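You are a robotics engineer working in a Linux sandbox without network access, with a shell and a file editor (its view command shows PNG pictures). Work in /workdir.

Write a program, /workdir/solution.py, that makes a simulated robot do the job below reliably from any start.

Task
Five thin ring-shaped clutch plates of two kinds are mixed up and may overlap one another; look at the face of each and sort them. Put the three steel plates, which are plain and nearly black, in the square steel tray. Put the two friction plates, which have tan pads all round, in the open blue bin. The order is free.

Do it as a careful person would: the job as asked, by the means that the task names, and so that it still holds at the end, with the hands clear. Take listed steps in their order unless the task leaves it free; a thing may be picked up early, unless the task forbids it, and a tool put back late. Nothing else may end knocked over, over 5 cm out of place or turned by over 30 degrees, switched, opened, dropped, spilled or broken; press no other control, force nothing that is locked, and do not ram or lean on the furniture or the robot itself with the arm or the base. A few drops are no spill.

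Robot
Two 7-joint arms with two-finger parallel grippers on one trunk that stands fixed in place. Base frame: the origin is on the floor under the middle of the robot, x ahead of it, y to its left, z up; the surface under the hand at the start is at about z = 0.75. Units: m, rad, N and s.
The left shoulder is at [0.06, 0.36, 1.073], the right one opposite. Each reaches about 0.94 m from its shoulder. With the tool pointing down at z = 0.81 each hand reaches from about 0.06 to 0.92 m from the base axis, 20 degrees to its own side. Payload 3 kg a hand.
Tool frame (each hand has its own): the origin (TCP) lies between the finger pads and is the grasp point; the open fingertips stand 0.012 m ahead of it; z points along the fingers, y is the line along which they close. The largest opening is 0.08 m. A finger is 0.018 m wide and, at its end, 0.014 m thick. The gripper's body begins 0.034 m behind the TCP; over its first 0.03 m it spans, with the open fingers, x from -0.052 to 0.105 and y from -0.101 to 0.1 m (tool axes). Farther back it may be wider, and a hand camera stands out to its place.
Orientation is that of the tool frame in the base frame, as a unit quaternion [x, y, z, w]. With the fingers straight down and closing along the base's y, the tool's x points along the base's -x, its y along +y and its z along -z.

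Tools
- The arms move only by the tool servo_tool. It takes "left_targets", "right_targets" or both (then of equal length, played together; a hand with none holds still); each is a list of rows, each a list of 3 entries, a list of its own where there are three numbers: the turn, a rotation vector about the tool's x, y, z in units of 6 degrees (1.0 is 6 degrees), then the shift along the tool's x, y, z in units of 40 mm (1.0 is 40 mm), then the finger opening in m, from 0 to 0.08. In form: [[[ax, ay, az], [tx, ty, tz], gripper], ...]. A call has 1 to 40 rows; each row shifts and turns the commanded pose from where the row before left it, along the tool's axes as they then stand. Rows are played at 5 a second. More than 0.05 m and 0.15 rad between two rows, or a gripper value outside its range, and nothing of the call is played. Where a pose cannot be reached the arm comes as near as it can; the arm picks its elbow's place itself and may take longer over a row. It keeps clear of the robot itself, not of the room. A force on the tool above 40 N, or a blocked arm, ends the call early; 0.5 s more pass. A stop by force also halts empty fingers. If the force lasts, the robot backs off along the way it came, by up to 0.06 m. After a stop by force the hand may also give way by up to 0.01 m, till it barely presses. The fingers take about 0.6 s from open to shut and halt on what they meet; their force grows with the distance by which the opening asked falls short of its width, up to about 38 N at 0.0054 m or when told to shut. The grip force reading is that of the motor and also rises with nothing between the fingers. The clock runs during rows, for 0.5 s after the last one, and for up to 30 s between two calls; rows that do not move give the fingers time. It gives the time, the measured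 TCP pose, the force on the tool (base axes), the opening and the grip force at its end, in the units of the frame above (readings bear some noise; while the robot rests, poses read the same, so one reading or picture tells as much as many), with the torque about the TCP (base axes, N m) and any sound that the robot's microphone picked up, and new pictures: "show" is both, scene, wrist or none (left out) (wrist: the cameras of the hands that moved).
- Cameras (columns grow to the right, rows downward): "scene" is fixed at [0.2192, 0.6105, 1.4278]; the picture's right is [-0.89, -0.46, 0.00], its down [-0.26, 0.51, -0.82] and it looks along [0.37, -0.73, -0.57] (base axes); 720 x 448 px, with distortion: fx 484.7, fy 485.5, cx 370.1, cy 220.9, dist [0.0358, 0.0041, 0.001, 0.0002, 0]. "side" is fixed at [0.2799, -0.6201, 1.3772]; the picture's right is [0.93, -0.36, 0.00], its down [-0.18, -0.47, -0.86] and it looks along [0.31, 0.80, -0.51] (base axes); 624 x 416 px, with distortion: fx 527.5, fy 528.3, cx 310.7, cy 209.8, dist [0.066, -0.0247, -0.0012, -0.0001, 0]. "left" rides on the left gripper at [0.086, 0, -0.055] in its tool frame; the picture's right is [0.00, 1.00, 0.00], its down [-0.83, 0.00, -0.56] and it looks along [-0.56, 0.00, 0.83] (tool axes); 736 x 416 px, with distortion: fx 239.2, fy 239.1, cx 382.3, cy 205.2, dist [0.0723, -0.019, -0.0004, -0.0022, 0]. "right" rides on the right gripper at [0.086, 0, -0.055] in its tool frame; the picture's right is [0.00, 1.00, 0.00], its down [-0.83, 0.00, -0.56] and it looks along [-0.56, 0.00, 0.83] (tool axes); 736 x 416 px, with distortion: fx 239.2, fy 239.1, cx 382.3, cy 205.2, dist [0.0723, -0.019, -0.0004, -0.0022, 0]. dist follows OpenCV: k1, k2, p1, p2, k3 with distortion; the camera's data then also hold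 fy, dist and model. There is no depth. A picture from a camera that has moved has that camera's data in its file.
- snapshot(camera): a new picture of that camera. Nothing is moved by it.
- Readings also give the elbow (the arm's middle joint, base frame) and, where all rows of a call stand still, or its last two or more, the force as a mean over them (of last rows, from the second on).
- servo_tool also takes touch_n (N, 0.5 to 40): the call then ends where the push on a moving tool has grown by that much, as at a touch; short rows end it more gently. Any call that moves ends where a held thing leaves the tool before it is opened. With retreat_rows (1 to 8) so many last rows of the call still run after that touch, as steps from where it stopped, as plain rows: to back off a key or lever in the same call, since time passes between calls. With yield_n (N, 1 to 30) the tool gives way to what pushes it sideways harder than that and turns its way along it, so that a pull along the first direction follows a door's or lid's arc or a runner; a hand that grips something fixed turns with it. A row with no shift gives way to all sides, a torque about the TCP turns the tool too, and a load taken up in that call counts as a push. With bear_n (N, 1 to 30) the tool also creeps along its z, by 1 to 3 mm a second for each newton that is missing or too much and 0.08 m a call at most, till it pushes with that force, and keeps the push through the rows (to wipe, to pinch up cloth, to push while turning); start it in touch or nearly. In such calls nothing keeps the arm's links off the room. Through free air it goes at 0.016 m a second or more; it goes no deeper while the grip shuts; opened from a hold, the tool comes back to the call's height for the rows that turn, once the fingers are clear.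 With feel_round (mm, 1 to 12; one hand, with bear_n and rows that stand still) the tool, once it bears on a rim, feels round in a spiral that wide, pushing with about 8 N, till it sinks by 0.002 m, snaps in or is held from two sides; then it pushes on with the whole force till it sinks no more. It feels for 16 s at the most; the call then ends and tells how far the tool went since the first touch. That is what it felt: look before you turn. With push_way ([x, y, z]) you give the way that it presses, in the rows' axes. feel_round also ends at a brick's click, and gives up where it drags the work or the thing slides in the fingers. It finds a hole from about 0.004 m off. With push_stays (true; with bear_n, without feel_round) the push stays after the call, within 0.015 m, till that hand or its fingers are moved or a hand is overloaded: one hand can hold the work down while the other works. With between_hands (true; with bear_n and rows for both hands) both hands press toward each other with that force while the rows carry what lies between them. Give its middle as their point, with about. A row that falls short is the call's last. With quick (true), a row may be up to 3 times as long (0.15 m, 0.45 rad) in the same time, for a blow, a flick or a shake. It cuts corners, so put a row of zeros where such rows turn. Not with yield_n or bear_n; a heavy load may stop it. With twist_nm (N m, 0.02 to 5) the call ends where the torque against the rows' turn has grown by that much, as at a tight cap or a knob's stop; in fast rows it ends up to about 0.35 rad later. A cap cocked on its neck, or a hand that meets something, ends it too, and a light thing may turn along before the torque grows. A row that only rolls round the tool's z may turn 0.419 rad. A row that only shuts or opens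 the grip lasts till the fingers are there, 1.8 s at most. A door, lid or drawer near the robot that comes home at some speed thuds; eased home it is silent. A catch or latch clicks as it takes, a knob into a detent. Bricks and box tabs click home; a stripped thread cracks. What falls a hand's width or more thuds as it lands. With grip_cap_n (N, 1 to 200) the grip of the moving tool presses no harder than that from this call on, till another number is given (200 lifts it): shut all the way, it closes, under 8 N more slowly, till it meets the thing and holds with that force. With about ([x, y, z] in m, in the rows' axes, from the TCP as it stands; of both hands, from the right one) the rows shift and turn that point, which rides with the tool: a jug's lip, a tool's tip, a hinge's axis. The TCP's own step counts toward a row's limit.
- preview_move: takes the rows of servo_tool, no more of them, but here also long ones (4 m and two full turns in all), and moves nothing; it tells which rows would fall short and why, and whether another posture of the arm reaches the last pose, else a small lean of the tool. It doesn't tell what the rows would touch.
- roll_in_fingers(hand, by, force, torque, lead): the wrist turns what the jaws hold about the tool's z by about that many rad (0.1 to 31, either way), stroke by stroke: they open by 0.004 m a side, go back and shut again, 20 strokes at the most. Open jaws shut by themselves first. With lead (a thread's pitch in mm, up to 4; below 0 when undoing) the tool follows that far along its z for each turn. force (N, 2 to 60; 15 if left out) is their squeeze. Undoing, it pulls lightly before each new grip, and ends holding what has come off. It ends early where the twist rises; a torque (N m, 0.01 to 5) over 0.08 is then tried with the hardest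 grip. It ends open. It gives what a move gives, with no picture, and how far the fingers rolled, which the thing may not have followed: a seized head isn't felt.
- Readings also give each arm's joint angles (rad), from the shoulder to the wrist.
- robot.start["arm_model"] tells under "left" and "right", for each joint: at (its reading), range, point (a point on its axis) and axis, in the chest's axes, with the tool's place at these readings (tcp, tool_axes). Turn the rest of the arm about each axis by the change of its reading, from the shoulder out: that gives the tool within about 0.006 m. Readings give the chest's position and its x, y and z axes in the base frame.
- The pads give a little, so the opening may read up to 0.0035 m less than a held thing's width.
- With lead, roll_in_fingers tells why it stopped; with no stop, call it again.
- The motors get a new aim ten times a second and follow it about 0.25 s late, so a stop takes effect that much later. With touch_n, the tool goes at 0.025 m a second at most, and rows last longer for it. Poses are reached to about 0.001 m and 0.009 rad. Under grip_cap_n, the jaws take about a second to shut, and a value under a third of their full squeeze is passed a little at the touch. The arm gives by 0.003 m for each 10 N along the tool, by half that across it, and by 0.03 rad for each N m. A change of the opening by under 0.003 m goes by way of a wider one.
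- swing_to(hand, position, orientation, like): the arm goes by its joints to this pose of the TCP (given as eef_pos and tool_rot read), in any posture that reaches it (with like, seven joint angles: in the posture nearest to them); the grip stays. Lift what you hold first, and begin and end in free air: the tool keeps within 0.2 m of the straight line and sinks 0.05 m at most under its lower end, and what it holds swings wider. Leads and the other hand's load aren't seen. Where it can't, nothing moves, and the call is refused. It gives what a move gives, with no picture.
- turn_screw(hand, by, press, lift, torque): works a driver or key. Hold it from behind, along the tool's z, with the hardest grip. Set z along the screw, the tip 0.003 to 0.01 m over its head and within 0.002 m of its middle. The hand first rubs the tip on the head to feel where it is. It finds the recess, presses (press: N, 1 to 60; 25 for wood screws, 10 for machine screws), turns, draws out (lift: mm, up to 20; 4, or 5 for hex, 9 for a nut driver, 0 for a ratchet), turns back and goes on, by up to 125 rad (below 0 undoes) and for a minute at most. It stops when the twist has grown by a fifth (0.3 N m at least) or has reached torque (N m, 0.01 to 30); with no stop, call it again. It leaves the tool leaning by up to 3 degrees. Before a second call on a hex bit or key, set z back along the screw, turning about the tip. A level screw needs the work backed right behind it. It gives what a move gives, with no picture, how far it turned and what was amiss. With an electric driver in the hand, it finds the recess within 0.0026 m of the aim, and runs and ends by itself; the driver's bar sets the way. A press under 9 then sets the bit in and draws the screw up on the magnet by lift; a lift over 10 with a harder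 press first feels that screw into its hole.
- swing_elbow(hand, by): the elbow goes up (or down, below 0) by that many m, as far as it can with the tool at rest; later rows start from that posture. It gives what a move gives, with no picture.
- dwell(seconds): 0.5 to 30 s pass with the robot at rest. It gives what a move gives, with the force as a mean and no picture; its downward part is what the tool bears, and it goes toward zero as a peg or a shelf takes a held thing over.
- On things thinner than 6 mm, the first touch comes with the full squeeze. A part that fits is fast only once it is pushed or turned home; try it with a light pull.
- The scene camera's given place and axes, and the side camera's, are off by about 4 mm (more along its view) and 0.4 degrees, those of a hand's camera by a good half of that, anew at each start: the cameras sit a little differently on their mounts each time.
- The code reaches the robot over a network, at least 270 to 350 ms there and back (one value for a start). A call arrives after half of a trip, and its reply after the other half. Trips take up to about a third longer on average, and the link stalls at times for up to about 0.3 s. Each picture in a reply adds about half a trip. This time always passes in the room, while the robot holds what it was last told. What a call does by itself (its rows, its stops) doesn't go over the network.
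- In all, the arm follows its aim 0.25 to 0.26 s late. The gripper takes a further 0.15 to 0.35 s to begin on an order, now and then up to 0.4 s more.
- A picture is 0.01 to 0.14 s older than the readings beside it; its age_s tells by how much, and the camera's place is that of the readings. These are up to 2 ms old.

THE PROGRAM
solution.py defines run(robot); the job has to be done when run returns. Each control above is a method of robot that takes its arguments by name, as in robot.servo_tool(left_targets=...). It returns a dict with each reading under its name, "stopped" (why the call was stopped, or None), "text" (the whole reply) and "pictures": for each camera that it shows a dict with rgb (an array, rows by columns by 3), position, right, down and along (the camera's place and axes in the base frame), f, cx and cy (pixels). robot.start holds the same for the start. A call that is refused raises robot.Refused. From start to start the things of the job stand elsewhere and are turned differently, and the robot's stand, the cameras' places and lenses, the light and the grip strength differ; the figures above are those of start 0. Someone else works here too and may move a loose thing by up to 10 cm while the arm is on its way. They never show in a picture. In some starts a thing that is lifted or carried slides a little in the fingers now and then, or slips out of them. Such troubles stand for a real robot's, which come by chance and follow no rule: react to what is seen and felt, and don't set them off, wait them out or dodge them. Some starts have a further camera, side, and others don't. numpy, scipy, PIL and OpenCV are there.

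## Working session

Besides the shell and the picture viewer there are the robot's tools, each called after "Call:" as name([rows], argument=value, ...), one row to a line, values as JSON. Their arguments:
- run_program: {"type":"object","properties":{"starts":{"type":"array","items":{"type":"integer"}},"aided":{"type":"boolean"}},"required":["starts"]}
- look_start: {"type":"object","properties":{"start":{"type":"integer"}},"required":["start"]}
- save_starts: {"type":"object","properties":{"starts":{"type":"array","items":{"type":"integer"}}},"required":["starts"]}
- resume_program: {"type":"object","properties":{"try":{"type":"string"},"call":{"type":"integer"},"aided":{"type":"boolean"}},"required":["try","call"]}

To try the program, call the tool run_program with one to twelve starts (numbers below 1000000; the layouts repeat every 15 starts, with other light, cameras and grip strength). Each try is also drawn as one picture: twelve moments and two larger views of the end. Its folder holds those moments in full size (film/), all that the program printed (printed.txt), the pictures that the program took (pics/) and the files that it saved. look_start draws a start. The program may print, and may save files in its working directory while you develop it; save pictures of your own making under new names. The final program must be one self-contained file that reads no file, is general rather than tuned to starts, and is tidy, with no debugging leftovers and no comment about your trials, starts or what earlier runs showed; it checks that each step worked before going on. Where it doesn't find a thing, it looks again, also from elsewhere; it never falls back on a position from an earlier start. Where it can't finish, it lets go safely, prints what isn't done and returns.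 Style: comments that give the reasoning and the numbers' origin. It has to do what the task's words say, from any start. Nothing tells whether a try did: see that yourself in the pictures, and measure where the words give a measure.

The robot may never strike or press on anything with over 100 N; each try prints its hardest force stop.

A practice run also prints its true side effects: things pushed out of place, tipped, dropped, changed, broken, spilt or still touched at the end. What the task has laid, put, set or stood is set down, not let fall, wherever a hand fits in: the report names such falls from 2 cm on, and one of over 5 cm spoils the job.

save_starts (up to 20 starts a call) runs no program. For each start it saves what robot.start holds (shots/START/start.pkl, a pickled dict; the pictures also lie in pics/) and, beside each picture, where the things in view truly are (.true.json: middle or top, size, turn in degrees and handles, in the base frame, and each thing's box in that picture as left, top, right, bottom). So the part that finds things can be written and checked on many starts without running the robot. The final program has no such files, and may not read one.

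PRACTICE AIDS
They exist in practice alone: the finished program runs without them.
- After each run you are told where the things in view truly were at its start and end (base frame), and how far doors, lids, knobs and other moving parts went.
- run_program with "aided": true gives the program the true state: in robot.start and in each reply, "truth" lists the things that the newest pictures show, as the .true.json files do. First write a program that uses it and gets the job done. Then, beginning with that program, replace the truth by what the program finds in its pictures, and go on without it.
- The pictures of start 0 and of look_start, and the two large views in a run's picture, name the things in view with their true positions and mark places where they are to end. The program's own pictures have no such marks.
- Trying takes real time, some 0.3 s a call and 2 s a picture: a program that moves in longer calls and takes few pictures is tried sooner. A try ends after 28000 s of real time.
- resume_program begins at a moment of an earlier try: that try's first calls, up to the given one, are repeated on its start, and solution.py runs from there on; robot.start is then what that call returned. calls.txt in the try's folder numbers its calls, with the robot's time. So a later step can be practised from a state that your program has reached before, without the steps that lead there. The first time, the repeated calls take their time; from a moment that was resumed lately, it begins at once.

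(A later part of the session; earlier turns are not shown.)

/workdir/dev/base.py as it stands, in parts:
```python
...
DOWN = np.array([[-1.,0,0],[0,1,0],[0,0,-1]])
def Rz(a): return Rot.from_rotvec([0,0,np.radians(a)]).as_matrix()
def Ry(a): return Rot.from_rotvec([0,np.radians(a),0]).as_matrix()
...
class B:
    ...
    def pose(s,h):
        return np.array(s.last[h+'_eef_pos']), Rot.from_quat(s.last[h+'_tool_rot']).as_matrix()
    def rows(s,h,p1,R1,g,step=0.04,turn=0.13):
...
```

```bash
cd /workdir; cat > dev/short.py <<'E'
import sys,re
for l in open(sys.argv[1]):
    if l.startswith('LOOK'): print(re.sub(r"[\[\]\(\)',]","",l.strip())[:int(sys.argv[2]) if len(sys.argv)>2 else 150])
    elif l.startswith('go'):
        m=re.match(r'go (\w+) t=(\S+) to \[(.*?)\] at \[(.*?)\].* F (\[.*?\]) T (\[.*?\]) w (\S+) f (\S+) stop (.*)',l)
        print(' ',m[1][0],m[2],m[4],'w',m[7],'f',m[8],m[9][:110] if m[9]!='None' else '')
    elif l.startswith('centre'): print(l.strip())
E
python3 dev/short.py runs/007_start2/printed.txt 170 | sed -n 1,62p; grep -h centre\ \\[ runs/007_start*/printed.txt
```

```text
  l 1.1 0.5508 0.2008 1.1197 w 0.0801 f 0.0 
  r 2.6  0.5505 -0.1997  1.1186 w 0.0801 f 0.0 
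LOOK survey 2.6 parts 0.665 -0.131 0.812 0.0 0 clutc 0.499 -0.11 0.754 -90.0 3 frict 0.499 -0.06 0.754 -90.0 3 clutc 0.499 -0.01 0.754 -90.0 3 frict 0.499 0.04 0.753 -90.
LOOK survey 2.6 parts 0.665 -0.131 0.812 0.0 0 clutc 0.499 -0.11 0.754 -90.0 3 frict 0.499 -0.06 0.754 -90.0 3 clutc 0.499 -0.01 0.754 -90.0 3 frict 0.499 0.04 0.753 -90.
LOOK survey 2.6 parts 0.665 -0.131 0.812 0.0 0 clutc 0.499 -0.11 0.754 -90.0 3 frict 0.499 -0.06 0.754 -90.0 3 clutc 0.499 -0.01 0.754 -90.0 3 frict 0.499 0.04 0.753 -90.
  r 6.0  0.4999 -0.4198  1.12   w 0.0801 f 0.0 
  l 8.8  0.5296 -0.0918  0.9597 w 0.0801 f 0.0 
LOOK mid 8.8 parts 0.665 -0.131 0.812 0.0 0 clutc 0.499 -0.11 0.754 -90.0 3 frict 0.499 -0.06 0.754 -90.0 3 clutc 0.499 -0.01 0.754 -90.0 3 frict 0.499 0.04 0.753 -90.0 2
  l 11.6  0.4997 -0.1566  0.8312 w 0.0298 f 0.0 
LOOK hover 11.6 parts 0.665 -0.131 0.812 0.0 0 clutc 0.499 -0.11 0.754 -90.0 3 frict 0.499 -0.06 0.754 -90.0 3 clutc 0.499 -0.01 0.754 -90.0 3 frict 0.499 0.04 0.753 -90.
  l 14.7  0.4983 -0.1563  0.7824 w 0.0257 f 0.1 
LOOK low 14.7 parts 0.665 -0.131 0.812 0.0 0 clutc 0.499 -0.11 0.754 -90.0 3 frict 0.499 -0.06 0.754 -90.0 3 clutc 0.499 -0.01 0.754 -90.0 3 frict 0.499 0.04 0.753 -90.0 
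  l 16.3  0.4982 -0.157   0.7718 w 0.0257 f 0.0 
  l 18.8  0.4982 -0.1572  0.7626 w 0.0257 f 0.1 stopped in row 8 (left hand): the force on the tool changed by as much as was asked; the commanded pose now li
  l 21.6  0.4979 -0.1558  0.783  w 0.0129 f 19.7 
LOOK held 21.6 parts 0.665 -0.131 0.812 0.0 0 clutc 0.497 -0.109 0.774 -88.0 3 frict 0.499 -0.06 0.754 -90.0 2 clutc 0.499 -0.01 0.754 -90.0 3 frict 0.499 0.04 0.753 -90.
  l 23.5  0.5131 -0.1592  0.8378 w 0.0129 f 19.7 
  l 26.8 0.5115 0.1388 0.8609 w 0.0129 f 19.9 
LOOK via 26.8 parts 0.665 -0.131 0.812 0.0 0 frict 0.499 -0.06 0.754 -90.0 2 clutc 0.499 -0.01 0.754 -90.0 3 frict 0.499 0.04 0.753 -90.0 2 clutc 0.499 0.09 0.751 -90.0 0
  l 29.7 0.7085 0.14   0.8711 w 0.0129 f 19.3 
LOOK overtray 29.7 parts 0.665 -0.131 0.812 0.0 0 frict 0.499 -0.06 0.754 -90.0 2 clutc 0.499 -0.01 0.754 -90.0 3 frict 0.499 0.04 0.753 -90.0 2 clutc 0.499 0.09 0.751 -9
  l 31.8 0.7072 0.1387 0.8364 w 0.0 f 15.6 stopped in row 3 (left hand): the held thing left the tool; the commanded pose is now the measured one
  l 36.5 0.7076 0.1387 0.7684 w 0.0 f 16.0 stopped in row 19 (left hand): the force on the tool changed by as much as was asked; the commanded pose now l
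  l 38.1 0.7067 0.1395 0.7684 w 0.022 f 0.0 
  l 40.6 0.7082 0.1393 0.9603 w 0.022 f 0.2 
  l 42.2 0.7062 0.1385 0.9589 w 0.08 f 0.1 
LOOK aftertray 42.2 parts 0.665 -0.131 0.812 0.0 0 frict 0.499 -0.06 0.754 -90.0 2 clutc 0.499 -0.01 0.754 -90.0 3 frict 0.499 0.04 0.753 -90.0 2 clutc 0.499 0.09 0.751 -
  l 45.6 0.5011 0.423  1.1224 w 0.08 f 0.0 
  r 48.6  0.5316 -0.0395  0.9579 w 0.0801 f 0.1 
LOOK mid 48.6 parts 0.665 -0.131 0.812 0.0 0 frict 0.499 -0.06 0.754 -90.0 2 clutc 0.499 -0.01 0.754 -90.0 3 frict 0.499 0.04 0.753 -90.0 2 clutc 0.499 0.09 0.751 -90.0 0
  r 50.8  0.4983 -0.1027  0.8306 w 0.0299 f 0.1 
LOOK hover 50.8 parts 0.665 -0.131 0.812 0.0 0 frict 0.499 -0.06 0.754 -90.0 2 clutc 0.499 -0.01 0.754 -90.0 3 frict 0.499 0.04 0.753 -90.0 2 clutc 0.499 0.09 0.751 -90.0
  r 52.9  0.4976 -0.1085  0.7886 w 0.0259 f 0.1 
LOOK low 52.9 parts 0.665 -0.131 0.812 0.0 0 frict 0.499 -0.06 0.754 -90.0 2 clutc 0.499 -0.01 0.754 -90.0 3 frict 0.499 0.04 0.753 -90.0 2 clutc 0.499 0.09 0.751 -90.0 0
  r 54.5  0.4997 -0.1082  0.7687 w 0.0259 f 0.0 
  r 56.1  0.499  -0.1084  0.7627 w 0.0259 f 0.0 stopped in row 4 (right hand): the force on the tool passed its limit at 40 N (the readings are from after the
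  r 59.1  0.4989 -0.1086  0.782  w 0.0106 f 19.7 
LOOK held 59.1 parts 0.665 -0.131 0.812 0.0 0 frict 0.499 -0.06 0.773 -90.0 2 clutc 0.499 -0.01 0.754 -90.0 3 frict 0.499 0.04 0.753 -90.0 2 clutc 0.499 0.09 0.751 -90.0 
  r 61.8  0.5132 -0.1095  0.9136 w 0.0105 f 20.1 
LOOK via 61.8 parts 0.665 -0.131 0.812 0.0 0 frict 0.513 -0.06 0.905 -90.0 2 clutc 0.499 -0.01 0.754 -90.0 3 frict 0.499 0.04 0.753 -90.0 2 clutc 0.499 0.09 0.751 -90.0 0
  r 64.5  0.6598 -0.1904  0.9405 w 0.0096 f 20.1 
LOOK overbin 64.5 frict 0.656 -0.142 0.925 -77.0 4 parts 0.665 -0.131 0.812 0.0 0 clutc 0.499 -0.01 0.754 -90.0 3 frict 0.499 0.04 0.753 -90.0 2 clutc 0.499 0.09 0.751 -9
  r 67.2  0.6606 -0.1867  0.9367 w 0.0096 f 19.8 
LOOK tilted 67.2 frict 0.656 -0.158 0.895 -74.0 41 parts 0.665 -0.131 0.812 0.0 0 clutc 0.499 -0.01 0.754 -90.0 3 frict 0.499 0.04 0.753 -90.0 2 clutc 0.499 0.09 0.751 -9
  r 69.6  0.6592 -0.1897  0.8747 w 0.0096 f 20.6 
LOOK inbin 69.6 frict 0.654 -0.161 0.834 -73.0 41 parts 0.665 -0.131 0.812 0.0 0 clutc 0.499 -0.01 0.754 -90.0 3 frict 0.499 0.04 0.753 -90.0 2 clutc 0.499 0.09 0.751 -90
  r 74.2  0.6606 -0.1893  0.8194 w 0.0 f 15.9 stopped in row 16 (right hand): the force on the tool changed by as much as was asked; the commanded pose now 
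centre [ 0.66068556 -0.15644228  0.78350623]
  r 75.8  0.6605 -0.1891  0.8193 w 0.02 f 0.1 
  r 78.4  0.661  -0.1886  0.9805 w 0.02 f 0.1 
  r 80.5  0.6642 -0.1293  0.9804 w 0.0799 f 0.0 
LOOK afterbin 80.5 frict 0.651 -0.171 0.755 -59.0 0 parts 0.665 -0.131 0.812 0.0 0 clutc 0.499 -0.01 0.754 -90.0 3 frict 0.499 0.04 0.753 -90.0 2 clutc 0.499 0.09 0.751 -
  r 83.8  0.4984 -0.4218  1.1207 w 0.0799 f 0.1 
  l 87.0 0.5316 0.0107 0.9617 w 0.08 f 0.0 
LOOK mid 87.0 frict 0.651 -0.171 0.755 -59.0 0 parts 0.665 -0.131 0.812 0.0 0 clutc 0.499 -0.01 0.754 -90.0 3 frict 0.499 0.04 0.753 -90.0 2 clutc 0.499 0.09 0.751 -90.0 
  l 89.2  0.4992 -0.061   0.8306 w 0.0299 f 0.2 
LOOK hover 89.2 frict 0.651 -0.171 0.755 -59.0 0 parts 0.665 -0.131 0.812 0.0 0 clutc 0.499 -0.01 0.754 -90.0 3 frict 0.499 0.04 0.753 -90.0 2 clutc 0.499 0.09 0.751 -90.
  l 91.6  0.4967 -0.0556  0.7842 w 0.0259 f 0.0 
LOOK low 91.6 frict 0.651 -0.171 0.755 -59.0 0 parts 0.665 -0.131 0.812 0.0 0 clutc 0.499 -0.01 0.754 -90.0 3 frict 0.499 0.04 0.753 -90.0 2 clutc 0.499 0.09 0.751 -90.0 
  l 93.1  0.4974 -0.0552  0.7695 w 0.0259 f 0.0 
  l 95.1  0.5    -0.0571  0.7623 w 0.0261 f 0.6 stopped in row 6 (left hand): the force on the tool changed by as much as was asked; the commanded pose now li
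  l 97.9  0.5003 -0.0564  0.7817 w 0.0127 f 19.6 
centre [ 0.6603     -0.1071253   0.78309889]
centre [ 0.65908904 -0.10691644  0.7880148 ]
centre [ 0.65955396 -0.20552528  0.78259893]
centre [ 0.6594188  -0.20465241  0.78259184]
centre [ 0.66068556 -0.15644228  0.78350623]
centre [ 0.65784651 -0.15571011  0.78234418]
centre [ 0.70973144 -0.10531021  0.78904407]
centre [ 0.70963598 -0.10624253  0.78290687]
centre [ 0.65938564 -0.10708346  0.78275226]
centre [ 0.65972919 -0.10585096  0.78229096]
centre [ 0.66012858 -0.1041161   0.7830149 ]
centre [ 0.66031001 -0.10468366  0.78385332]
```

```bash
cd /workdir; cat > dev/held.py <<'E'
import sys,glob,pickle,numpy as np,re
from scipy.spatial.transform import Rotation as Rot
for run in sys.argv[1:]:
    print('==',run)
    line=''
    for f in sorted(glob.glob(run+'/v*.pkl')):
        d=pickle.load(open(f,'rb')); tag=f.split('/')[-1].split('_')[1]; h=d['cam']
        if tag not in('held','via','overtray','overbin','tilted','inbin'): continue
        L=d['last']; p=np.array(L[h+'_eef_pos']); R=Rot.from_quat(L[h+'_tool_rot']).as_matrix()
        rs=[t for t in d['truth'] if t['name'] in('steel clutch plate','worn friction plate')]
        t=min(rs,key=lambda t:np.linalg.norm(t['centre']-p-R@[0,0.048,0.01]))
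        c=R.T@(t['centre']-p)*1000
        if tag=='held': print(line); line=f"{h[0]} {t['name'][:5]} t{L['clock']} f{L[h+'_finger_force']}"
        line+=f" |{tag[:5]} {c[0]:.0f},{c[1]:.0f},{c[2]:.0f} t{t['tilt']} w{L[h+'_grip_width']*1000:.1f}"
    print(line)
    for l in open(run+'/printed.txt'):
        if 'left the tool' in l or '40 N' in l: print('   !',re.sub(r'err.* w ',' w ',l.strip())[:170])
E
python3 dev/held.py runs/007_start*
```

```text
== runs/007_start0

l steel t20.8 f37.9 |held 1,47,9 t3 w12.3 |via 1,47,9 t3 w12.3 |overt 1,47,9 t3 w12.3
r worn  t56.3 f38.3 |held 2,49,8 t3 w10.2 |via 2,49,9 t3 w10.2 |overb 2,49,9 t3 w10.2 |tilte 2,48,8 t35 w10.1 |inbin 2,48,8 t35 w10.2
l steel t93.3 f38.1 |held -1,47,8 t3 w12.5 |via -1,46,9 t3 w12.5 |overt -0,46,9 t3 w12.5
r worn  t130.4 f37.7 |held 1,48,9 t2 w10.1 |via 1,49,9 t2 w10.1 |overb 1,49,9 t1 w10.1 |tilte 1,49,9 t37 w10.1 |inbin 0,48,10 t37 w10.1
l steel t170.3 f37.6 |held 1,47,11 t0 w12.3 |via 1,47,11 t0 w12.3 |overt 2,47,11 t1 w12.3
== runs/007_start1

l steel t21.2 f21.7 |held 0,47,9 t4 w12.5 |via 1,46,9 t3 w12.5 |overt 1,47,8 t3 w12.5
r worn  t59.4 f22.0 |held 0,48,9 t3 w10.4 |via 1,49,9 t2 w10.4 |overb 1,49,9 t2 w10.4 |tilte 1,49,8 t36 w10.4 |inbin 1,48,8 t35 w10.4
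l steel t98.3 f21.6 |held 2,47,8 t3 w12.4 |via 1,46,9 t3 w12.4 |overt -1,46,12 t2 w12.2
r worn  t136.2 f21.7 |held 1,49,10 t1 w10.5 |via 0,49,10 t1 w10.5 |overb 1,49,9 t1 w10.5 |tilte 0,49,10 t37 w10.5 |inbin 0,49,9 t37 w10.5
l steel t176.2 f22.2 |held 2,47,12 t0 w12.6 |via 1,46,12 t0 w12.6 |overt 1,47,12 t0 w12.6
== runs/007_start2

l steel t21.6 f19.7 |held 1,47,9 t3 w12.9 |via 0,46,9 t3 w12.9 |overt 0,47,8 t3 w12.9
r worn  t59.1 f19.7 |held -0,49,9 t2 w10.6 |via 0,50,8 t2 w10.5 |overb 4,48,15 t4 w9.6 |tilte 5,48,15 t41 w9.6 |inbin 5,48,15 t41 w9.6
l steel t97.9 f19.6 |held 1,46,9 t3 w12.7 |via -0,47,12 t1 w12.2 |overt -15,58,113 t0 w0.2
r worn  t136.1 f19.3 |held 0,49,10 t2 w10.5 |via 1,49,10 t2 w10.5 |overb 2,48,11 t1 w10.4 |tilte 2,49,11 t37 w10.2 |inbin 3,49,10 t38 w10.3
l steel t174.9 f15.5 |held -12,60,25 t0 w0.0 |via 1,-34,110 t0 w0.0 |overt -14,57,113 t0 w0.0
l steel t206.6 f15.5 |held -23,56,31 t0 w0.0 |via -8,-27,108 t0 w0.0 |overt -14,61,116 t0 w0.0
l steel t238.1 f16.1 |held 5,50,30 t0 w0.0 |via 20,-28,109 t0 w0.0 |overt -19,63,116 t0 w0.0
   ! go left t=31.8 to [0.7073 0.1398 0.82  ] at [0.7072 0.1387 0.8364]  w 0.0 f 15.6 stop stopped in row 3 (left hand): the held thing left the tool; the commanded pose is no
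   ! go right t=56.1 to [ 0.499 -0.107  0.755] at [ 0.499  -0.1084  0.7627]  w 0.0259 f 0.0 stop stopped in row 4 (right hand): the force on the tool passed its limit at 40 N 
   ! go left t=105.9 to [0.7073 0.1398 0.87  ] at [0.7059 0.142  0.8705]  w 0.0002 f 15.5 stop stopped in row 8 (left hand): the held thing left the tool; the commanded pose i
   ! go left t=174.9 to [0.4987 0.0412 0.7825] at [0.4989 0.0417 0.7762]  w 0.0 f 15.5 stop stopped in row 3 (left hand): the held thing left the tool; the commanded pose is n
   ! go left t=206.6 to [0.5104 0.0531 0.7823] at [0.5106 0.0534 0.7816]  w 0.0 f 15.5 stop stopped in row 3 (left hand): the held thing left the tool; the commanded pose is n
   ! go left t=238.1 to [0.5342 0.0614 0.7823] at [0.5348 0.0594 0.7816]  w 0.0 f 16.1 stop stopped in row 3 (left hand): the held thing left the tool; the commanded pose is n
== runs/007_start3

l steel t19.0 f28.0 |held 1,46,9 t2 w12.7 |via 1,47,9 t3 w12.7 |overt 0,46,9 t3 w12.7
r worn  t55.8 f28.0 |held -0,49,8 t2 w10.6 |via 0,48,9 t2 w10.6 |overb -0,49,9 t2 w10.6 |tilte -0,48,10 t36 w10.6 |inbin 0,48,10 t36 w10.6
l steel t93.7 f27.8 |held 1,47,10 t2 w12.3 |via 1,47,10 t3 w12.3 |overt 2,47,9 t2 w12.3
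r worn  t129.4 f27.5 |held 1,49,10 t1 w10.6 |via 1,48,11 t1 w10.6 |overb -0,48,10 t1 w10.6 |tilte 1,49,11 t37 w10.5 |inbin 1,48,10 t37 w10.5
l steel t167.9 f28.2 |held -1,47,12 t1 w12.6 |via -1,47,11 t0 w12.6 |overt 0,47,12 t0 w12.6
   ! go right t=70.1 to [ 0.71   -0.1389  0.8059] at [ 0.7097 -0.1381  0.825 ]  w 0.0 f 19.4 stop stopped in row 15 (right hand): the held thing left the tool; the commanded p
== runs/007_start4

l steel t19.8 f24.1 |held 0,47,8 t3 w12.5 |via 0,47,9 t3 w12.5 |overt -1,66,117 t0 w0.0
r worn  t57.9 f24.6 |held 1,48,8 t2 w10.7 |via 0,48,9 t2 w10.6 |overb 1,49,10 t1 w10.6 |tilte 1,49,10 t37 w10.6 |inbin 2,48,12 t38 w10.4
l steel t98.8 f23.9 |held 2,47,9 t3 w12.6 |via 1,47,9 t3 w12.6 |overt 2,47,9 t2 w12.6
r worn  t137.0 f23.9 |held 1,48,10 t1 w10.2 |via 2,49,11 t0 w10.4 |overb 2,48,11 t0 w10.4 |tilte 2,48,11 t38 w10.3 |inbin 2,49,10 t38 w10.3
l steel t177.4 f24.1 |held 2,46,17 t6 w11.4 |via 18,-32,110 t0 w0.0 |overt 4,43,112 t0 w0.0
l steel t209.3 f24.2 |held 1,46,16 t5 w11.3 |via 1,46,16 t5 w11.3 |overt 2,46,16 t5 w11.3
   ! go left t=28.5 to [0.7033 0.1708 0.87  ] at [0.7048 0.1716 0.8718]  w 0.0 f 18.1 stop stopped in row 8 (left hand): the held thing left the tool; the commanded pose is no
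   ! go left t=178.9 to [0.5126 0.0935 0.8374] at [0.4983 0.0925 0.7814]  w 0.0 f 18.7 stop stopped in row 1 (left hand): the held thing left the tool; the commanded pose is n
   ! go left t=221.8 to [0.7073 0.1788 0.755 ] at [0.7083 0.1797 0.7707]  w 0.0 f 19.0 stop stopped in row 15 (left hand): the held thing left the tool; the commanded pose is 
== runs/007_start5

l steel t21.6 f36.5 |held 0,46,8 t3 w12.5 |via 0,47,8 t3 w12.5 |overt 1,47,9 t3 w12.5
r worn  t58.6 f36.1 |held 0,49,8 t2 w10.6 |via 0,49,9 t2 w10.6 |overb 1,49,8 t3 w10.6 |tilte -1,50,8 t35 w10.5 |inbin -0,49,8 t36 w10.6
l steel t96.0 f35.9 |held -0,47,10 t2 w12.7 |via -0,47,10 t2 w12.7 |overt -0,47,9 t2 w12.7
r worn  t131.7 f36.1 |held -1,48,9 t1 w10.3 |via -1,48,9 t2 w10.3 |overb -1,49,9 t2 w10.3 |tilte -0,48,10 t37 w10.2 |inbin -1,49,9 t37 w10.2
l steel t170.1 f36.2 |held -1,46,11 t0 w12.6 |via -0,46,11 t0 w12.6 |overt -1,47,12 t0 w12.6
   ! go right t=55.8 to [ 0.499 -0.057  0.755] at [ 0.499  -0.0555  0.7624]  w 0.0264 f 0.0 stop stopped in row 6 (right hand): the force on the tool passed its limit at 40 N 
```

```bash
cd /workdir; cat > dev/e6.py <<'E'
def run(robot):
    import io,contextlib
    b=B(robot); h='left'
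    def go(*a,**k):
        with contextlib.redirect_stdout(io.StringIO()): r=b.go(h,*a,**k)
        if r['stopped'] and 'as much as' not in r['stopped']: print('  !',r['clock'],r['stopped'][:90])
        return r
    def raw(rows,**k):
        b.last=robot.servo_tool(left_targets=rows,show='none',**k); b.grip[h]=rows[-1][2]
        if b.last['stopped']: print('  !',b.last['stopped'][:90])
    Z=lambda g,n=1:[[[0,0,0],[0,0,0],g]]*n
    def ring(near=None):
        T=[t for t in b.last['truth'] if t['name']=='steel clutch plate']
        if near is None: near=b.pose(h)[0]
        return min(T,key=lambda t:np.linalg.norm(t['centre']-np.array(near)))
    def state():
        p,R=b.pose(h); t=ring(); c=R.T@(t['centre']-p)*1000
        return f"{c[0]:.0f},{c[1]:.0f},{c[2]:.0f}/t{t['tilt']}/w{b.last[h+'_grip_width']*1000:.1f}"
    def touch(xy,R,g):
        go([*xy,0.80],R,g); go([*xy,0.768],R,g,step=0.02); go([*xy,0.758],R,g,step=0.001,touch_n=3)
    def carry(tag,R,back):
        p,_=b.pose(h); out=[f"{tag} z{p[2]} f{b.last[h+'_finger_force']} F{b.last[h+'_contact_force'][2]}",state()]
        go(p+[0,0,0.02],R,step=0.01); out.append(state())
        q=p+[0.03,0,0.09]
        go(q,R,step=0.025); out.append(state())
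        for k in range(3):
            go(q+[0.0,0.08,0],R,step=0.025); out.append(state())
            go(q,R,step=0.025); out.append(state())
            if ring()['centre'][2]<0.765: break
        print(' '.join(out))
        c=np.array(ring()['centre']); p,_=b.pose(h)
        if c[2]>0.765:
            xy=p[:2]+back-c[:2]
            go([*xy,0.775],R,step=0.02); go([*xy,0.755],R,step=0.001,touch_n=3)
    with contextlib.redirect_stdout(io.StringIO()): b.go('right',[0.5,-0.42,1.12],DOWN)
    go([0.55,0.15,1.12],DOWN@Ry(8)); robot.snapshot(camera='left'); raw(Z(0.08))
    c0=np.array(ring([0.5,-1,0.75])['centre']); spot=c0[:2]+[0.012,0.335]
    go([c0[0],c0[1]-0.047,0.95],DOWN,0.03)
    touch(c0[:2]+[0,-0.047],DOWN,0.026); raw(Z(0.0))
    p,_=b.pose(h); go(p+[0,0,0.02],DOWN,step=0.01); go([spot[0],spot[1]-0.047,0.785],DOWN,step=0.02)
    print('moved',state())
    go([spot[0],spot[1]-0.047,0.767],DOWN,step=0.01);go([spot[0],spot[1]-0.047,0.758],DOWN,step=0.001,touch_n=3); raw(Z(0.026))
    for kind in ('in','press','deep','in','press','deep'):
        p,_=b.pose(h); go(p+[0,0,0.04]); c=np.array(ring([*spot,0.75])['centre'])
        if np.linalg.norm(c[:2]-spot)>0.06 or c[2]>0.753: print('lost',c); break
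        if kind=='press':
            touch(c[:2]+[0,-0.047],DOWN,0.026); raw(Z(0.026,3),bear_n=8); raw(Z(0.0,4),bear_n=8)
            carry(kind,DOWN,spot); raw(Z(0.026))
        if kind=='in':
            touch(c[:2],DOWN,0.035); raw(Z(0.08)); raw(Z(0.08,2))
            carry(kind,DOWN,spot); raw(Z(0.035))
        if kind=='deep':
            R=Rz(-90)@DOWN
            edge=c0[0]-0.0385
            touch(c[:2]+[-0.047,0],R,0.026); raw(Z(0.0)); p,_=b.pose(h)
            go([edge-0.027,p[1],p[2]+0.0003],R,step=0.01); raw(Z(0.018))
            c=np.array(ring()['centre']); go([c[0]-0.048,c[1],0.7535],R,step=0.003); raw(Z(0.0))
            carry(kind,R,spot); raw(Z(0.026))
    p,_=b.pose(h); go(p+[0,0,0.1])
E
cat dev/base.py dev/e6.py > solution.py
```

```text
(no output)
```

Call:
run_program(starts=[1,2,4], aided=true)

```text
start 1: the program ran to its end; ended at 225 s after 123 calls; force stops 1, the hardest at 40 N; side effects: none; picture: runs/008_start1/film.png
truly, at the start (base frame, m): steel clutch plate middle [0.499, -0.16, 0.754], turned -90.0 degrees; steel soaking tray middle [0.687, 0.078, 0.77], turned -180.0 degrees; worn friction plate middle [0.499, -0.11, 0.754], turned -90.0 degrees; parts bin middle [0.665, -0.181, 0.812], turned 0.0 degrees; steel clutch plate middle [0.499, -0.06, 0.754], turned -90.0 degrees; worn friction plate middle [0.499, -0.01, 0.753], turned -90.0 degrees; steel clutch plate middle [0.499, 0.04, 0.751], turned -90.0 degrees; wire brush middle [0.515, -0.47, 0.77], turned 88.0 degrees; blue plastic scraper middle [0.624, -0.444, 0.761], turned 85.0 degrees
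truly, at the end (base frame, m): steel clutch plate middle [0.51, 0.177, 0.751], turned -81.0 degrees; steel soaking tray middle [0.687, 0.078, 0.77], turned -180.0 degrees; worn friction plate middle [0.499, -0.11, 0.754], turned -90.0 degrees; parts bin middle [0.665, -0.181, 0.812], turned 0.0 degrees; steel clutch plate middle [0.499, -0.06, 0.754], turned -90.0 degrees; worn friction plate middle [0.499, -0.01, 0.753], turned -90.0 degrees; steel clutch plate middle [0.499, 0.04, 0.751], turned -90.0 degrees; wire brush middle [0.515, -0.47, 0.77], turned 88.0 degrees; blue plastic scraper middle [0.624, -0.444, 0.761], turned 85.0 degrees; low round stool middle [0.816, 0.353, 0.833], turned -90.0 degrees; small nut middle [0.854, 0.193, 0.752], turned -80.0 degrees
moved 1,46,8/t3/w13.0
in z0.7625 f0.0 F-0.3 0,0,12/t0/w53.4 0,0,11/t1/w53.4 -0,-0,12/t0/w53.4 -0,-0,11/t0/w53.4 -0,-0,11/t0/w53.4 0,0,11/t1/w53.4 -0,-1,11/t0/w53.4 0,0,11/t0/w53.4 -0,-1,11/t0/w53.4
press z0.7626 f21.9 F7.7 1,47,12/t0/w12.6 1,47,11/t0/w12.6 1,47,12/t0/w12.6 1,46,11/t0/w12.6 1,47,11/t0/w12.6 1,47,11/t0/w12.6 1,47,12/t0/w12.6 1,47,12/t0/w12.6 1,47,11/t0/w12.6
deep z0.7541 f21.7 F-0.3 1,46,3/t0/w12.8 1,47,3/t0/w12.8 1,46,6/t3/w12.8 1,47,5/t3/w12.8 1,47,6/t2/w12.8 0,46,6/t3/w12.8 1,46,6/t3/w12.8 1,47,6/t3/w12.8 1,47,6/t3/w12.8
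in z0.7622 f0.1 F0.3 -0,0,11/t0/w53.2 -0,-0,11/t1/w53.2 -0,-0,11/t0/w53.2 0,-0,12/t0/w53.2 -0,-0,11/t0/w53.2 0,-0,12/t1/w53.2 -0,0,12/t0/w53.2 0,-0,11/t0/w53.2 0,0,12/t1/w53.2
  ! stopped in row 1 (left hand): the force on the tool passed its limit at 40 N (the readings
press z0.7623 f21.9 F0.8 -0,47,11/t0/w12.8 -0,47,11/t0/w12.8 -0,46,11/t0/w12.8 0,47,11/t0/w12.8 0,47,12/t0/w12.8 0,47,11/t0/w12.8 0,47,11/t0/w12.8 -0,47,11/t0/w12.8 0,47,11/t0/w12.8
deep z0.7534 f21.9 F-0.1 -0,47,2/t0/w12.8 -1,47,2/t0/w12.8 -1,47,2/t0/w12.8 -1,47,3/t0/w12.8 -0,47,3/t0/w12.8 -1,47,2/t0/w12.8 -0,47,2/t1/w12.8 0,47,3/t0/w12.8 -0,47,2/t1/w12.8

start 2: the program ran to its end; ended at 220 s after 117 calls; force stops 1, the hardest at 40 N; side effects: none; picture: runs/008_start2/film.png
truly, at the start (base frame, m): steel clutch plate middle [0.499, -0.11, 0.754], turned -90.0 degrees; steel soaking tray middle [0.72, 0.167, 0.77], turned -97.0 degrees; worn friction plate middle [0.499, -0.06, 0.754], turned -90.0 degrees; parts bin middle [0.665, -0.131, 0.812], turned 0.0 degrees; steel clutch plate middle [0.499, -0.01, 0.754], turned -90.0 degrees; worn friction plate middle [0.499, 0.04, 0.753], turned -90.0 degrees; steel clutch plate middle [0.499, 0.09, 0.751], turned -90.0 degrees; wire brush middle [0.515, -0.42, 0.77], turned 88.0 degrees; blue plastic scraper middle [0.624, -0.394, 0.761], turned 85.0 degrees
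truly, at the end (base frame, m): steel clutch plate middle [0.512, 0.224, 0.751], turned -89.0 degrees; steel soaking tray middle [0.72, 0.167, 0.77], turned -97.0 degrees; worn friction plate middle [0.499, -0.06, 0.754], turned -90.0 degrees; parts bin middle [0.665, -0.131, 0.812], turned 0.0 degrees; steel clutch plate middle [0.499, -0.01, 0.754], turned -90.0 degrees; worn friction plate middle [0.499, 0.04, 0.753], turned -90.0 degrees; steel clutch plate middle [0.499, 0.09, 0.751], turned -90.0 degrees; wire brush middle [0.515, -0.42, 0.77], turned 88.0 degrees; blue plastic scraper middle [0.624, -0.394, 0.761], turned 85.0 degrees; low round stool middle [0.815, 0.403, 0.833], turned -90.0 degrees; small nut middle [0.854, 0.243, 0.752], turned -80.0 degrees
moved 1,47,8/t3/w12.8
in z0.7623 f0.0 F-0.1 0,-0,11/t0/w53.3 -1,-0,11/t1/w53.3 -0,-0,11/t1/w53.3 -0,-0,11/t1/w53.3 0,-0,12/t0/w53.3 -0,0,11/t1/w53.3 1,0,11/t0/w53.3 0,-0,11/t0/w53.3 -0,-0,12/t0/w53.3
  ! stopped in row 1 (left hand): the force on the tool passed its limit at 40 N (the readings
press z0.7624 f20.3 F0.3 1,46,11/t0/w12.8 1,45,30/t0/w0.1 32,46,103/t0/w0.1 34,-30,102/t0/w0.1 30,44,98/t0/w0.1
deep z0.7533 f20.3 F-0.5 -0,47,2/t0/w12.8 1,46,2/t1/w12.8 0,46,2/t1/w12.8 -0,47,3/t1/w12.8 0,47,2/t1/w12.8 -1,47,3/t1/w12.8 0,47,2/t0/w12.8 -1,47,5/t3/w12.8 -0,46,5/t3/w12.8
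in z0.7624 f0.0 F-0.4 0,1,11/t0/w52.8 -0,-0,12/t0/w52.8 0,0,11/t1/w52.8 0,-0,12/t0/w52.8 -0,-0,11/t1/w52.8 -0,-0,11/t0/w52.8 0,-0,11/t0/w52.8 -0,-0,12/t0/w52.8 0,0,12/t0/w52.8
press z0.7623 f20.0 F7.8 -1,47,11/t0/w12.9 -1,46,11/t0/w12.9 -2,47,11/t0/w12.9 -1,46,11/t0/w12.9 -1,47,11/t0/w12.9 -1,47,11/t0/w12.9 -1,46,11/t0/w12.9 -1,47,11/t0/w12.9 -1,47,11/t0/w12.9
deep z0.7541 f20.1 F0.4 0,47,3/t0/w12.7 -0,47,3/t0/w12.7 0,47,4/t1/w12.7 -0,46,3/t0/w12.7 0,46,4/t1/w12.7 -0,46,3/t0/w12.7 -1,47,4/t1/w12.7 -0,46,3/t0/w12.7 0,46,3/t0/w12.7

start 4: the program ran to its end; ended at 179 s after 96 calls; force stops 1, the hardest at 40 N; side effects: steel plate was dropped, not set down; steel clutch plate was let fall 7 cm into its place; picture: runs/008_start4/film.png
truly, at the start (base frame, m): steel clutch plate middle [0.499, -0.06, 0.754], turned -90.0 degrees; steel soaking tray middle [0.716, 0.198, 0.77], turned 19.0 degrees; worn friction plate middle [0.499, -0.01, 0.754], turned -90.0 degrees; parts bin middle [0.665, -0.081, 0.812], turned 0.0 degrees; steel clutch plate middle [0.499, 0.04, 0.754], turned -90.0 degrees; worn friction plate middle [0.499, 0.09, 0.753], turned -90.0 degrees; steel clutch plate middle [0.499, 0.14, 0.751], turned -90.0 degrees; wire brush middle [0.515, -0.37, 0.77], turned 88.0 degrees; blue plastic scraper middle [0.624, -0.344, 0.761], turned 85.0 degrees
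truly, at the end (base frame, m): steel clutch plate middle [0.544, 0.337, 0.751], turned -63.0 degrees; steel soaking tray middle [0.716, 0.198, 0.77], turned 19.0 degrees; worn friction plate middle [0.499, -0.01, 0.754], turned -90.0 degrees; parts bin middle [0.665, -0.081, 0.812], turned 0.0 degrees; steel clutch plate middle [0.499, 0.04, 0.754], turned -90.0 degrees; worn friction plate middle [0.499, 0.09, 0.753], turned -90.0 degrees; steel clutch plate middle [0.499, 0.14, 0.751], turned -90.0 degrees; wire brush middle [0.515, -0.37, 0.77], turned 88.0 degrees; blue plastic scraper middle [0.624, -0.344, 0.761], turned 85.0 degrees; low round stool middle [0.816, 0.453, 0.833], turned -90.0 degrees; small nut middle [0.854, 0.293, 0.752], turned -80.0 degrees; oily grey rag middle [0.54, -0.65, 0.758], its own corners [[0.601, -0.573, 0.751], [0.635, -0.662, 0.751], [0.511, -0.756, 0.751], [0.451, -0.639, 0.749]], 72% lying open; socket extension bar middle [0.894, 0.152, 0.763], turned -90.0 degrees; used clutch spring middle [0.858, 0.025, 0.762], turned -123.0 degrees; used clutch spring middle [0.848, 0.009, 0.762], turned -123.0 degrees; used clutch spring middle [0.838, -0.007, 0.762], turned -123.0 degrees
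moved -1,47,9/t3/w12.6
in z0.7623 f0.0 F0.0 -1,0,11/t0/w53.1 -1,0,10/t0/w53.1 -1,0,11/t1/w53.1 -1,-0,11/t0/w53.1 -1,0,11/t0/w53.1 -2,0,11/t1/w53.1 -1,-0,11/t0/w53.1 -1,-0,11/t1/w53.1 -1,0,11/t0/w53.1
  ! stopped in row 1 (left hand): the force on the tool passed its limit at 40 N (the readings
press z0.7642 f0.1 F1.1 1,46,13/t0/w0.3 0,50,32/t0/w0.1 27,54,101/t0/w0.1 32,-26,104/t0/w0.1 30,52,103/t0/w0.1
deep z0.7538 f24.3 F0.1 1,47,3/t0/w12.5 0,46,2/t0/w12.5 1,46,3/t0/w12.5 0,47,3/t1/w12.5 1,47,3/t0/w12.5 1,47,9/t7/w12.4 0,46,10/t6/w12.4 1,46,12/t10/w12.4 -0,45,16/t15/w12.5
in z0.7624 f0.0 F-0.2 1,0,11/t0/w53.0 1,-1,11/t0/w53.0 1,0,12/t0/w53.0 1,1,11/t1/w53.0 1,-0,12/t0/w53.0 1,1,12/t0/w53.0 2,-0,11/t1/w53.0 1,-0,11/t0/w53.0 1,-0,12/t1/w53.0
  ! 173.1 stopped in row 4 (left hand): the held thing left the tool; the commanded pose is now the 
press z0.7624 f24.4 F7.4 -1,47,11/t0/w12.6 -1,47,11/t1/w12.6 -1,47,11/t1/w12.6 -1,47,11/t0/w12.6 -1,47,11/t0/w12.6 -1,47,11/t1/w12.6 -1,46,12/t0/w12.6 -3,53,101/t0/w0.0 44,-88,101/t0/w0.0
lost [0.544 0.337 0.751]
```

```bash
cd /workdir; cat > dev/base2.py <<'E'
import numpy as np, cv2, pickle
from scipy.spatial.transform import Rotation as Rot
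DOWN = np.array([[-1.,0,0],[0,1,0],[0,0,-1]])
def Rz(a): return Rot.from_rotvec([0,0,np.radians(a)]).as_matrix()
def Ry(a): return Rot.from_rotvec([0,np.radians(a),0]).as_matrix()
def Rx(a): return Rot.from_rotvec([np.radians(a),0,0]).as_matrix()
LOG=[]
def log(*a): LOG.append(' '.join(map(str,a))); open('log.txt','w').write('\n'.join(LOG)+'\n')
class B:
    def __init__(s, robot):
        s.r=robot; s.last=robot.start; s.grip={h:min(0.08,max(0,robot.start[h+'_grip_width'])) for h in ('left','right')}; s.n=0
        s.cmd={h:s.pose(h) for h in s.grip}
    def pose(s,h):
        return np.array(s.last[h+'_eef_pos']), Rot.from_quat(s.last[h+'_tool_rot']).as_matrix()
    def go(s,h,p1=None,R1=None,g=None,step=0.04,turn=0.12,still=0,**k):
        p,R=s.cmd[h]
        p1=p if p1 is None else np.array(p1,float); R1=R if R1 is None else R1
        if g is not None: s.grip[h]=g
        rv=Rot.from_matrix(R.T@R1).as_rotvec()
        n=int(max(1,np.ceil(np.linalg.norm(p1-p)/step),np.ceil(np.linalg.norm(rv)/turn)))
        w=np.ones(n)
        if n>2 and 'touch_n' not in k: w=np.r_[1/3,2/3,np.ones(n-2),2/3,1/3]
        w=w/w.sum(); rows=[]
        for f in w:
            rows.append([list(map(float,rv*f/np.radians(6))),list(map(float,R.T@(p1-p)*f/0.04)),float(s.grip[h])])
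            R=R@Rot.from_rotvec(rv*f).as_matrix()
        rows+=[[[0,0,0],[0,0,0],float(s.grip[h])]]*still
        while rows:
            s.last=s.r.servo_tool(**{h+'_targets':rows[:40]},show='none',**k); rows=rows[40:]
            if s.last['stopped']: break
        q,Q=s.pose(h)
        s.cmd[h]=(q,R1 if 'line' in s.last['stopped'] and np.linalg.norm(rv)<0.01 else Q) if s.last['stopped'] else (p1,R1)
        log(f"go {h} t={s.last['clock']} to {np.round(p1,4)} at {q} err {np.round((q-p1)*1000,1)} rot {np.degrees(Rot.from_matrix(R1.T@Q).as_rotvec()).round(2)} F {s.last[h+'_contact_force']} T {s.last[h+'_wrist_torque']} w {s.last[h+'_grip_width']} f {s.last[h+'_finger_force']} stop {s.last['stopped']}")
        return s.last
E
cat > dev/e7.py <<'E'
def run(robot):
    b=B(robot)
    known={}
    def look(cam,tag):
        r=robot.snapshot(camera=cam); T=r['truth']
        pickle.dump({'pic':r['pictures'][cam],'cam':cam,'last':{k:v for k,v in b.last.items() if k!='pictures'},'truth':T},open(f'v{b.n:02d}_{tag}_{cam}.pkl','wb')); b.n+=1
        log('LOOK',tag,b.last['clock'],[(t['name'].split()[-2][:5],t['centre'],t['yaw'],t['tilt']) for t in sorted(T,key=lambda t:t['centre'][1]) if t['name'] in ('steel clutch plate','worn friction plate','parts bin','steel soaking tray')])
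        for t in T:
            if t['name'] in ('parts bin','steel soaking tray'):
                if t['name'] in known and np.linalg.norm(np.subtract(t['centre'],known[t['name']]['centre']))>0.01: print('MOVED',tag,b.last['clock'],known[t['name']],t)
                known[t['name']]=t
        return T
    def allr(T): return [t for t in T if t['name'] in ('steel clutch plate','worn friction plate')]
    def rings(T): return sorted([t for t in allr(T) if t['centre'][2]<0.77 and t['centre'][2]>0.7
         and all(np.linalg.norm(np.subtract(t['centre'],k['centre'])[:2])>0.075 for k in known.values())],key=lambda t:t['centre'][1])
    park={'left':[0.5,0.42,1.12],'right':[0.5,-0.42,1.12]}
    b.go('left',[0.55,0.2,1.12],DOWN@Ry(8)); b.go('right',[0.55,-0.2,1.12],DOWN@Ry(8))
    T=look('left','survey'); T=look('right','survey'); rs=rings(T)
    cur=None
    for k in range(7):
        if not rs: break
        t=rs[0]; steel='steel' in t['name']; h='left' if steel else 'right'; o='right' if steel else 'left'
        if cur!=h: b.go(o,park[o],DOWN); cur=h
        c=np.array(t['centre'])
        b.go(h,[c[0]+0.03,c[1]+0.02,0.96],DOWN@Ry(20),0.08)
        rs=rings(look(h,'mid'))
        if not rs: break
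        t=rs[0]
        if ('steel' in t['name'])!=steel: continue
        c=np.array(t['centre']); dy=0 if steel else -0.048
        b.go(h,[c[0],c[1]+dy,0.83],DOWN,0.036 if steel else 0.026)
        t=min(rings(look(h,'hover')),key=lambda t:np.linalg.norm(np.subtract(t['centre'],c)))
        if np.linalg.norm(np.subtract(t['centre'],c))>0.004: 
            print('MOVED',c,t); b.go(h,[c[0],c[1]+dy,0.96]); continue
        b.go(h,[c[0],c[1]+dy,0.775],step=0.02)
        look(h,'low')
        b.go(h,[c[0],c[1]+dy,0.755],step=0.001,touch_n=3)
        b.go(h,g=0.08 if steel else 0.0)
        p,_=b.cmd[h]
        b.go(h,p+[0,0,0.02],step=0.007)
        look(h,'held')
        Bn=np.array(known['parts bin']['centre'])
        if steel:
            Tr=np.array(known['steel soaking tray']['centre'])
            b.go(h,[p[0]+0.012,p[1],0.811],step=0.02)
            b.go(h,[p[0]+0.012,Tr[1],0.811],step=0.025)
            look(h,'via')
            Tr=np.array(known['steel soaking tray']['centre'])
            b.go(h,[Tr[0],Tr[1],0.811],step=0.025)
            look(h,'overtray')
            Tr=np.array(known['steel soaking tray']['centre'])
            b.go(h,[Tr[0],Tr[1]+0.012*(k/2-1),0.782],step=0.015)
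            b.go(h,[Tr[0],Tr[1]+0.012*(k/2-1),0.755],step=0.0015,touch_n=3)
            p,_=b.cmd[h]
            b.go(h,g=0.04)
            b.go(h,[p[0],p[1],0.96],step=0.025)
            b.go(h,[p[0],p[1],0.96],DOWN@Ry(15),0.08)
            look(h,'aftertray')
        else:
            b.go(h,p+[0.015,0,0.15],step=0.025)
            look(h,'via')
            Bn=np.array(known['parts bin']['centre'])
            b.go(h,[Bn[0]-0.005,Bn[1]-0.06,0.92],step=0.025)
            look(h,'overbin')
            Bn=np.array(known['parts bin']['centre']); yaw=known['parts bin']['yaw']
            R=Rz(yaw+14)@DOWN@Rx(43)@Ry(-0.5)
            cc=np.array([0,0.0485,0.009])
            def at(z): return np.array([Bn[0],Bn[1],z])+Rz(yaw)@[-0.0045,-0.025,0]-R@cc
            b.go(h,at(0.90),R,step=0.025)
            T=look(h,'tilted'); p,Q=b.pose(h)
            cc=Q.T@(min(allr(T),key=lambda t:np.linalg.norm(t['centre']-p))['centre']-p)
            if np.linalg.norm(cc)>0.08: cc=np.array([0,0.0485,0.009])
            b.go(h,at(0.84),R,step=0.015)
            look(h,'inbin')
            b.go(h,at(0.805),R,step=0.012)
            b.go(h,at(0.775),R,step=0.002,touch_n=2.5)
            p,Q=b.pose(h); log('centre',p+Q@cc)
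            b.go(h,g=0.02)
            b.go(h,p+[0,0,0.16],R,step=0.02)
            b.go(h,[Bn[0],Bn[1],0.98],DOWN@Ry(15),0.08)
            look(h,'afterbin')
        rs=rs[1:] if len(rs)>1 else rs
    b.go('left',[0.55,0.3,1.12],DOWN@Ry(8)); b.go('right',[0.55,-0.2,1.12],DOWN@Ry(8));b.go('left',[0.55,0.2,1.12],DOWN@Ry(8))
    look('left','end'); look('right','end')
E
cat dev/base2.py dev/e7.py > solution.py; sed -i "s#open(run+'/printed.txt')#open(run+'/log.txt')#" dev/held.py
```

```text
(no output)
```

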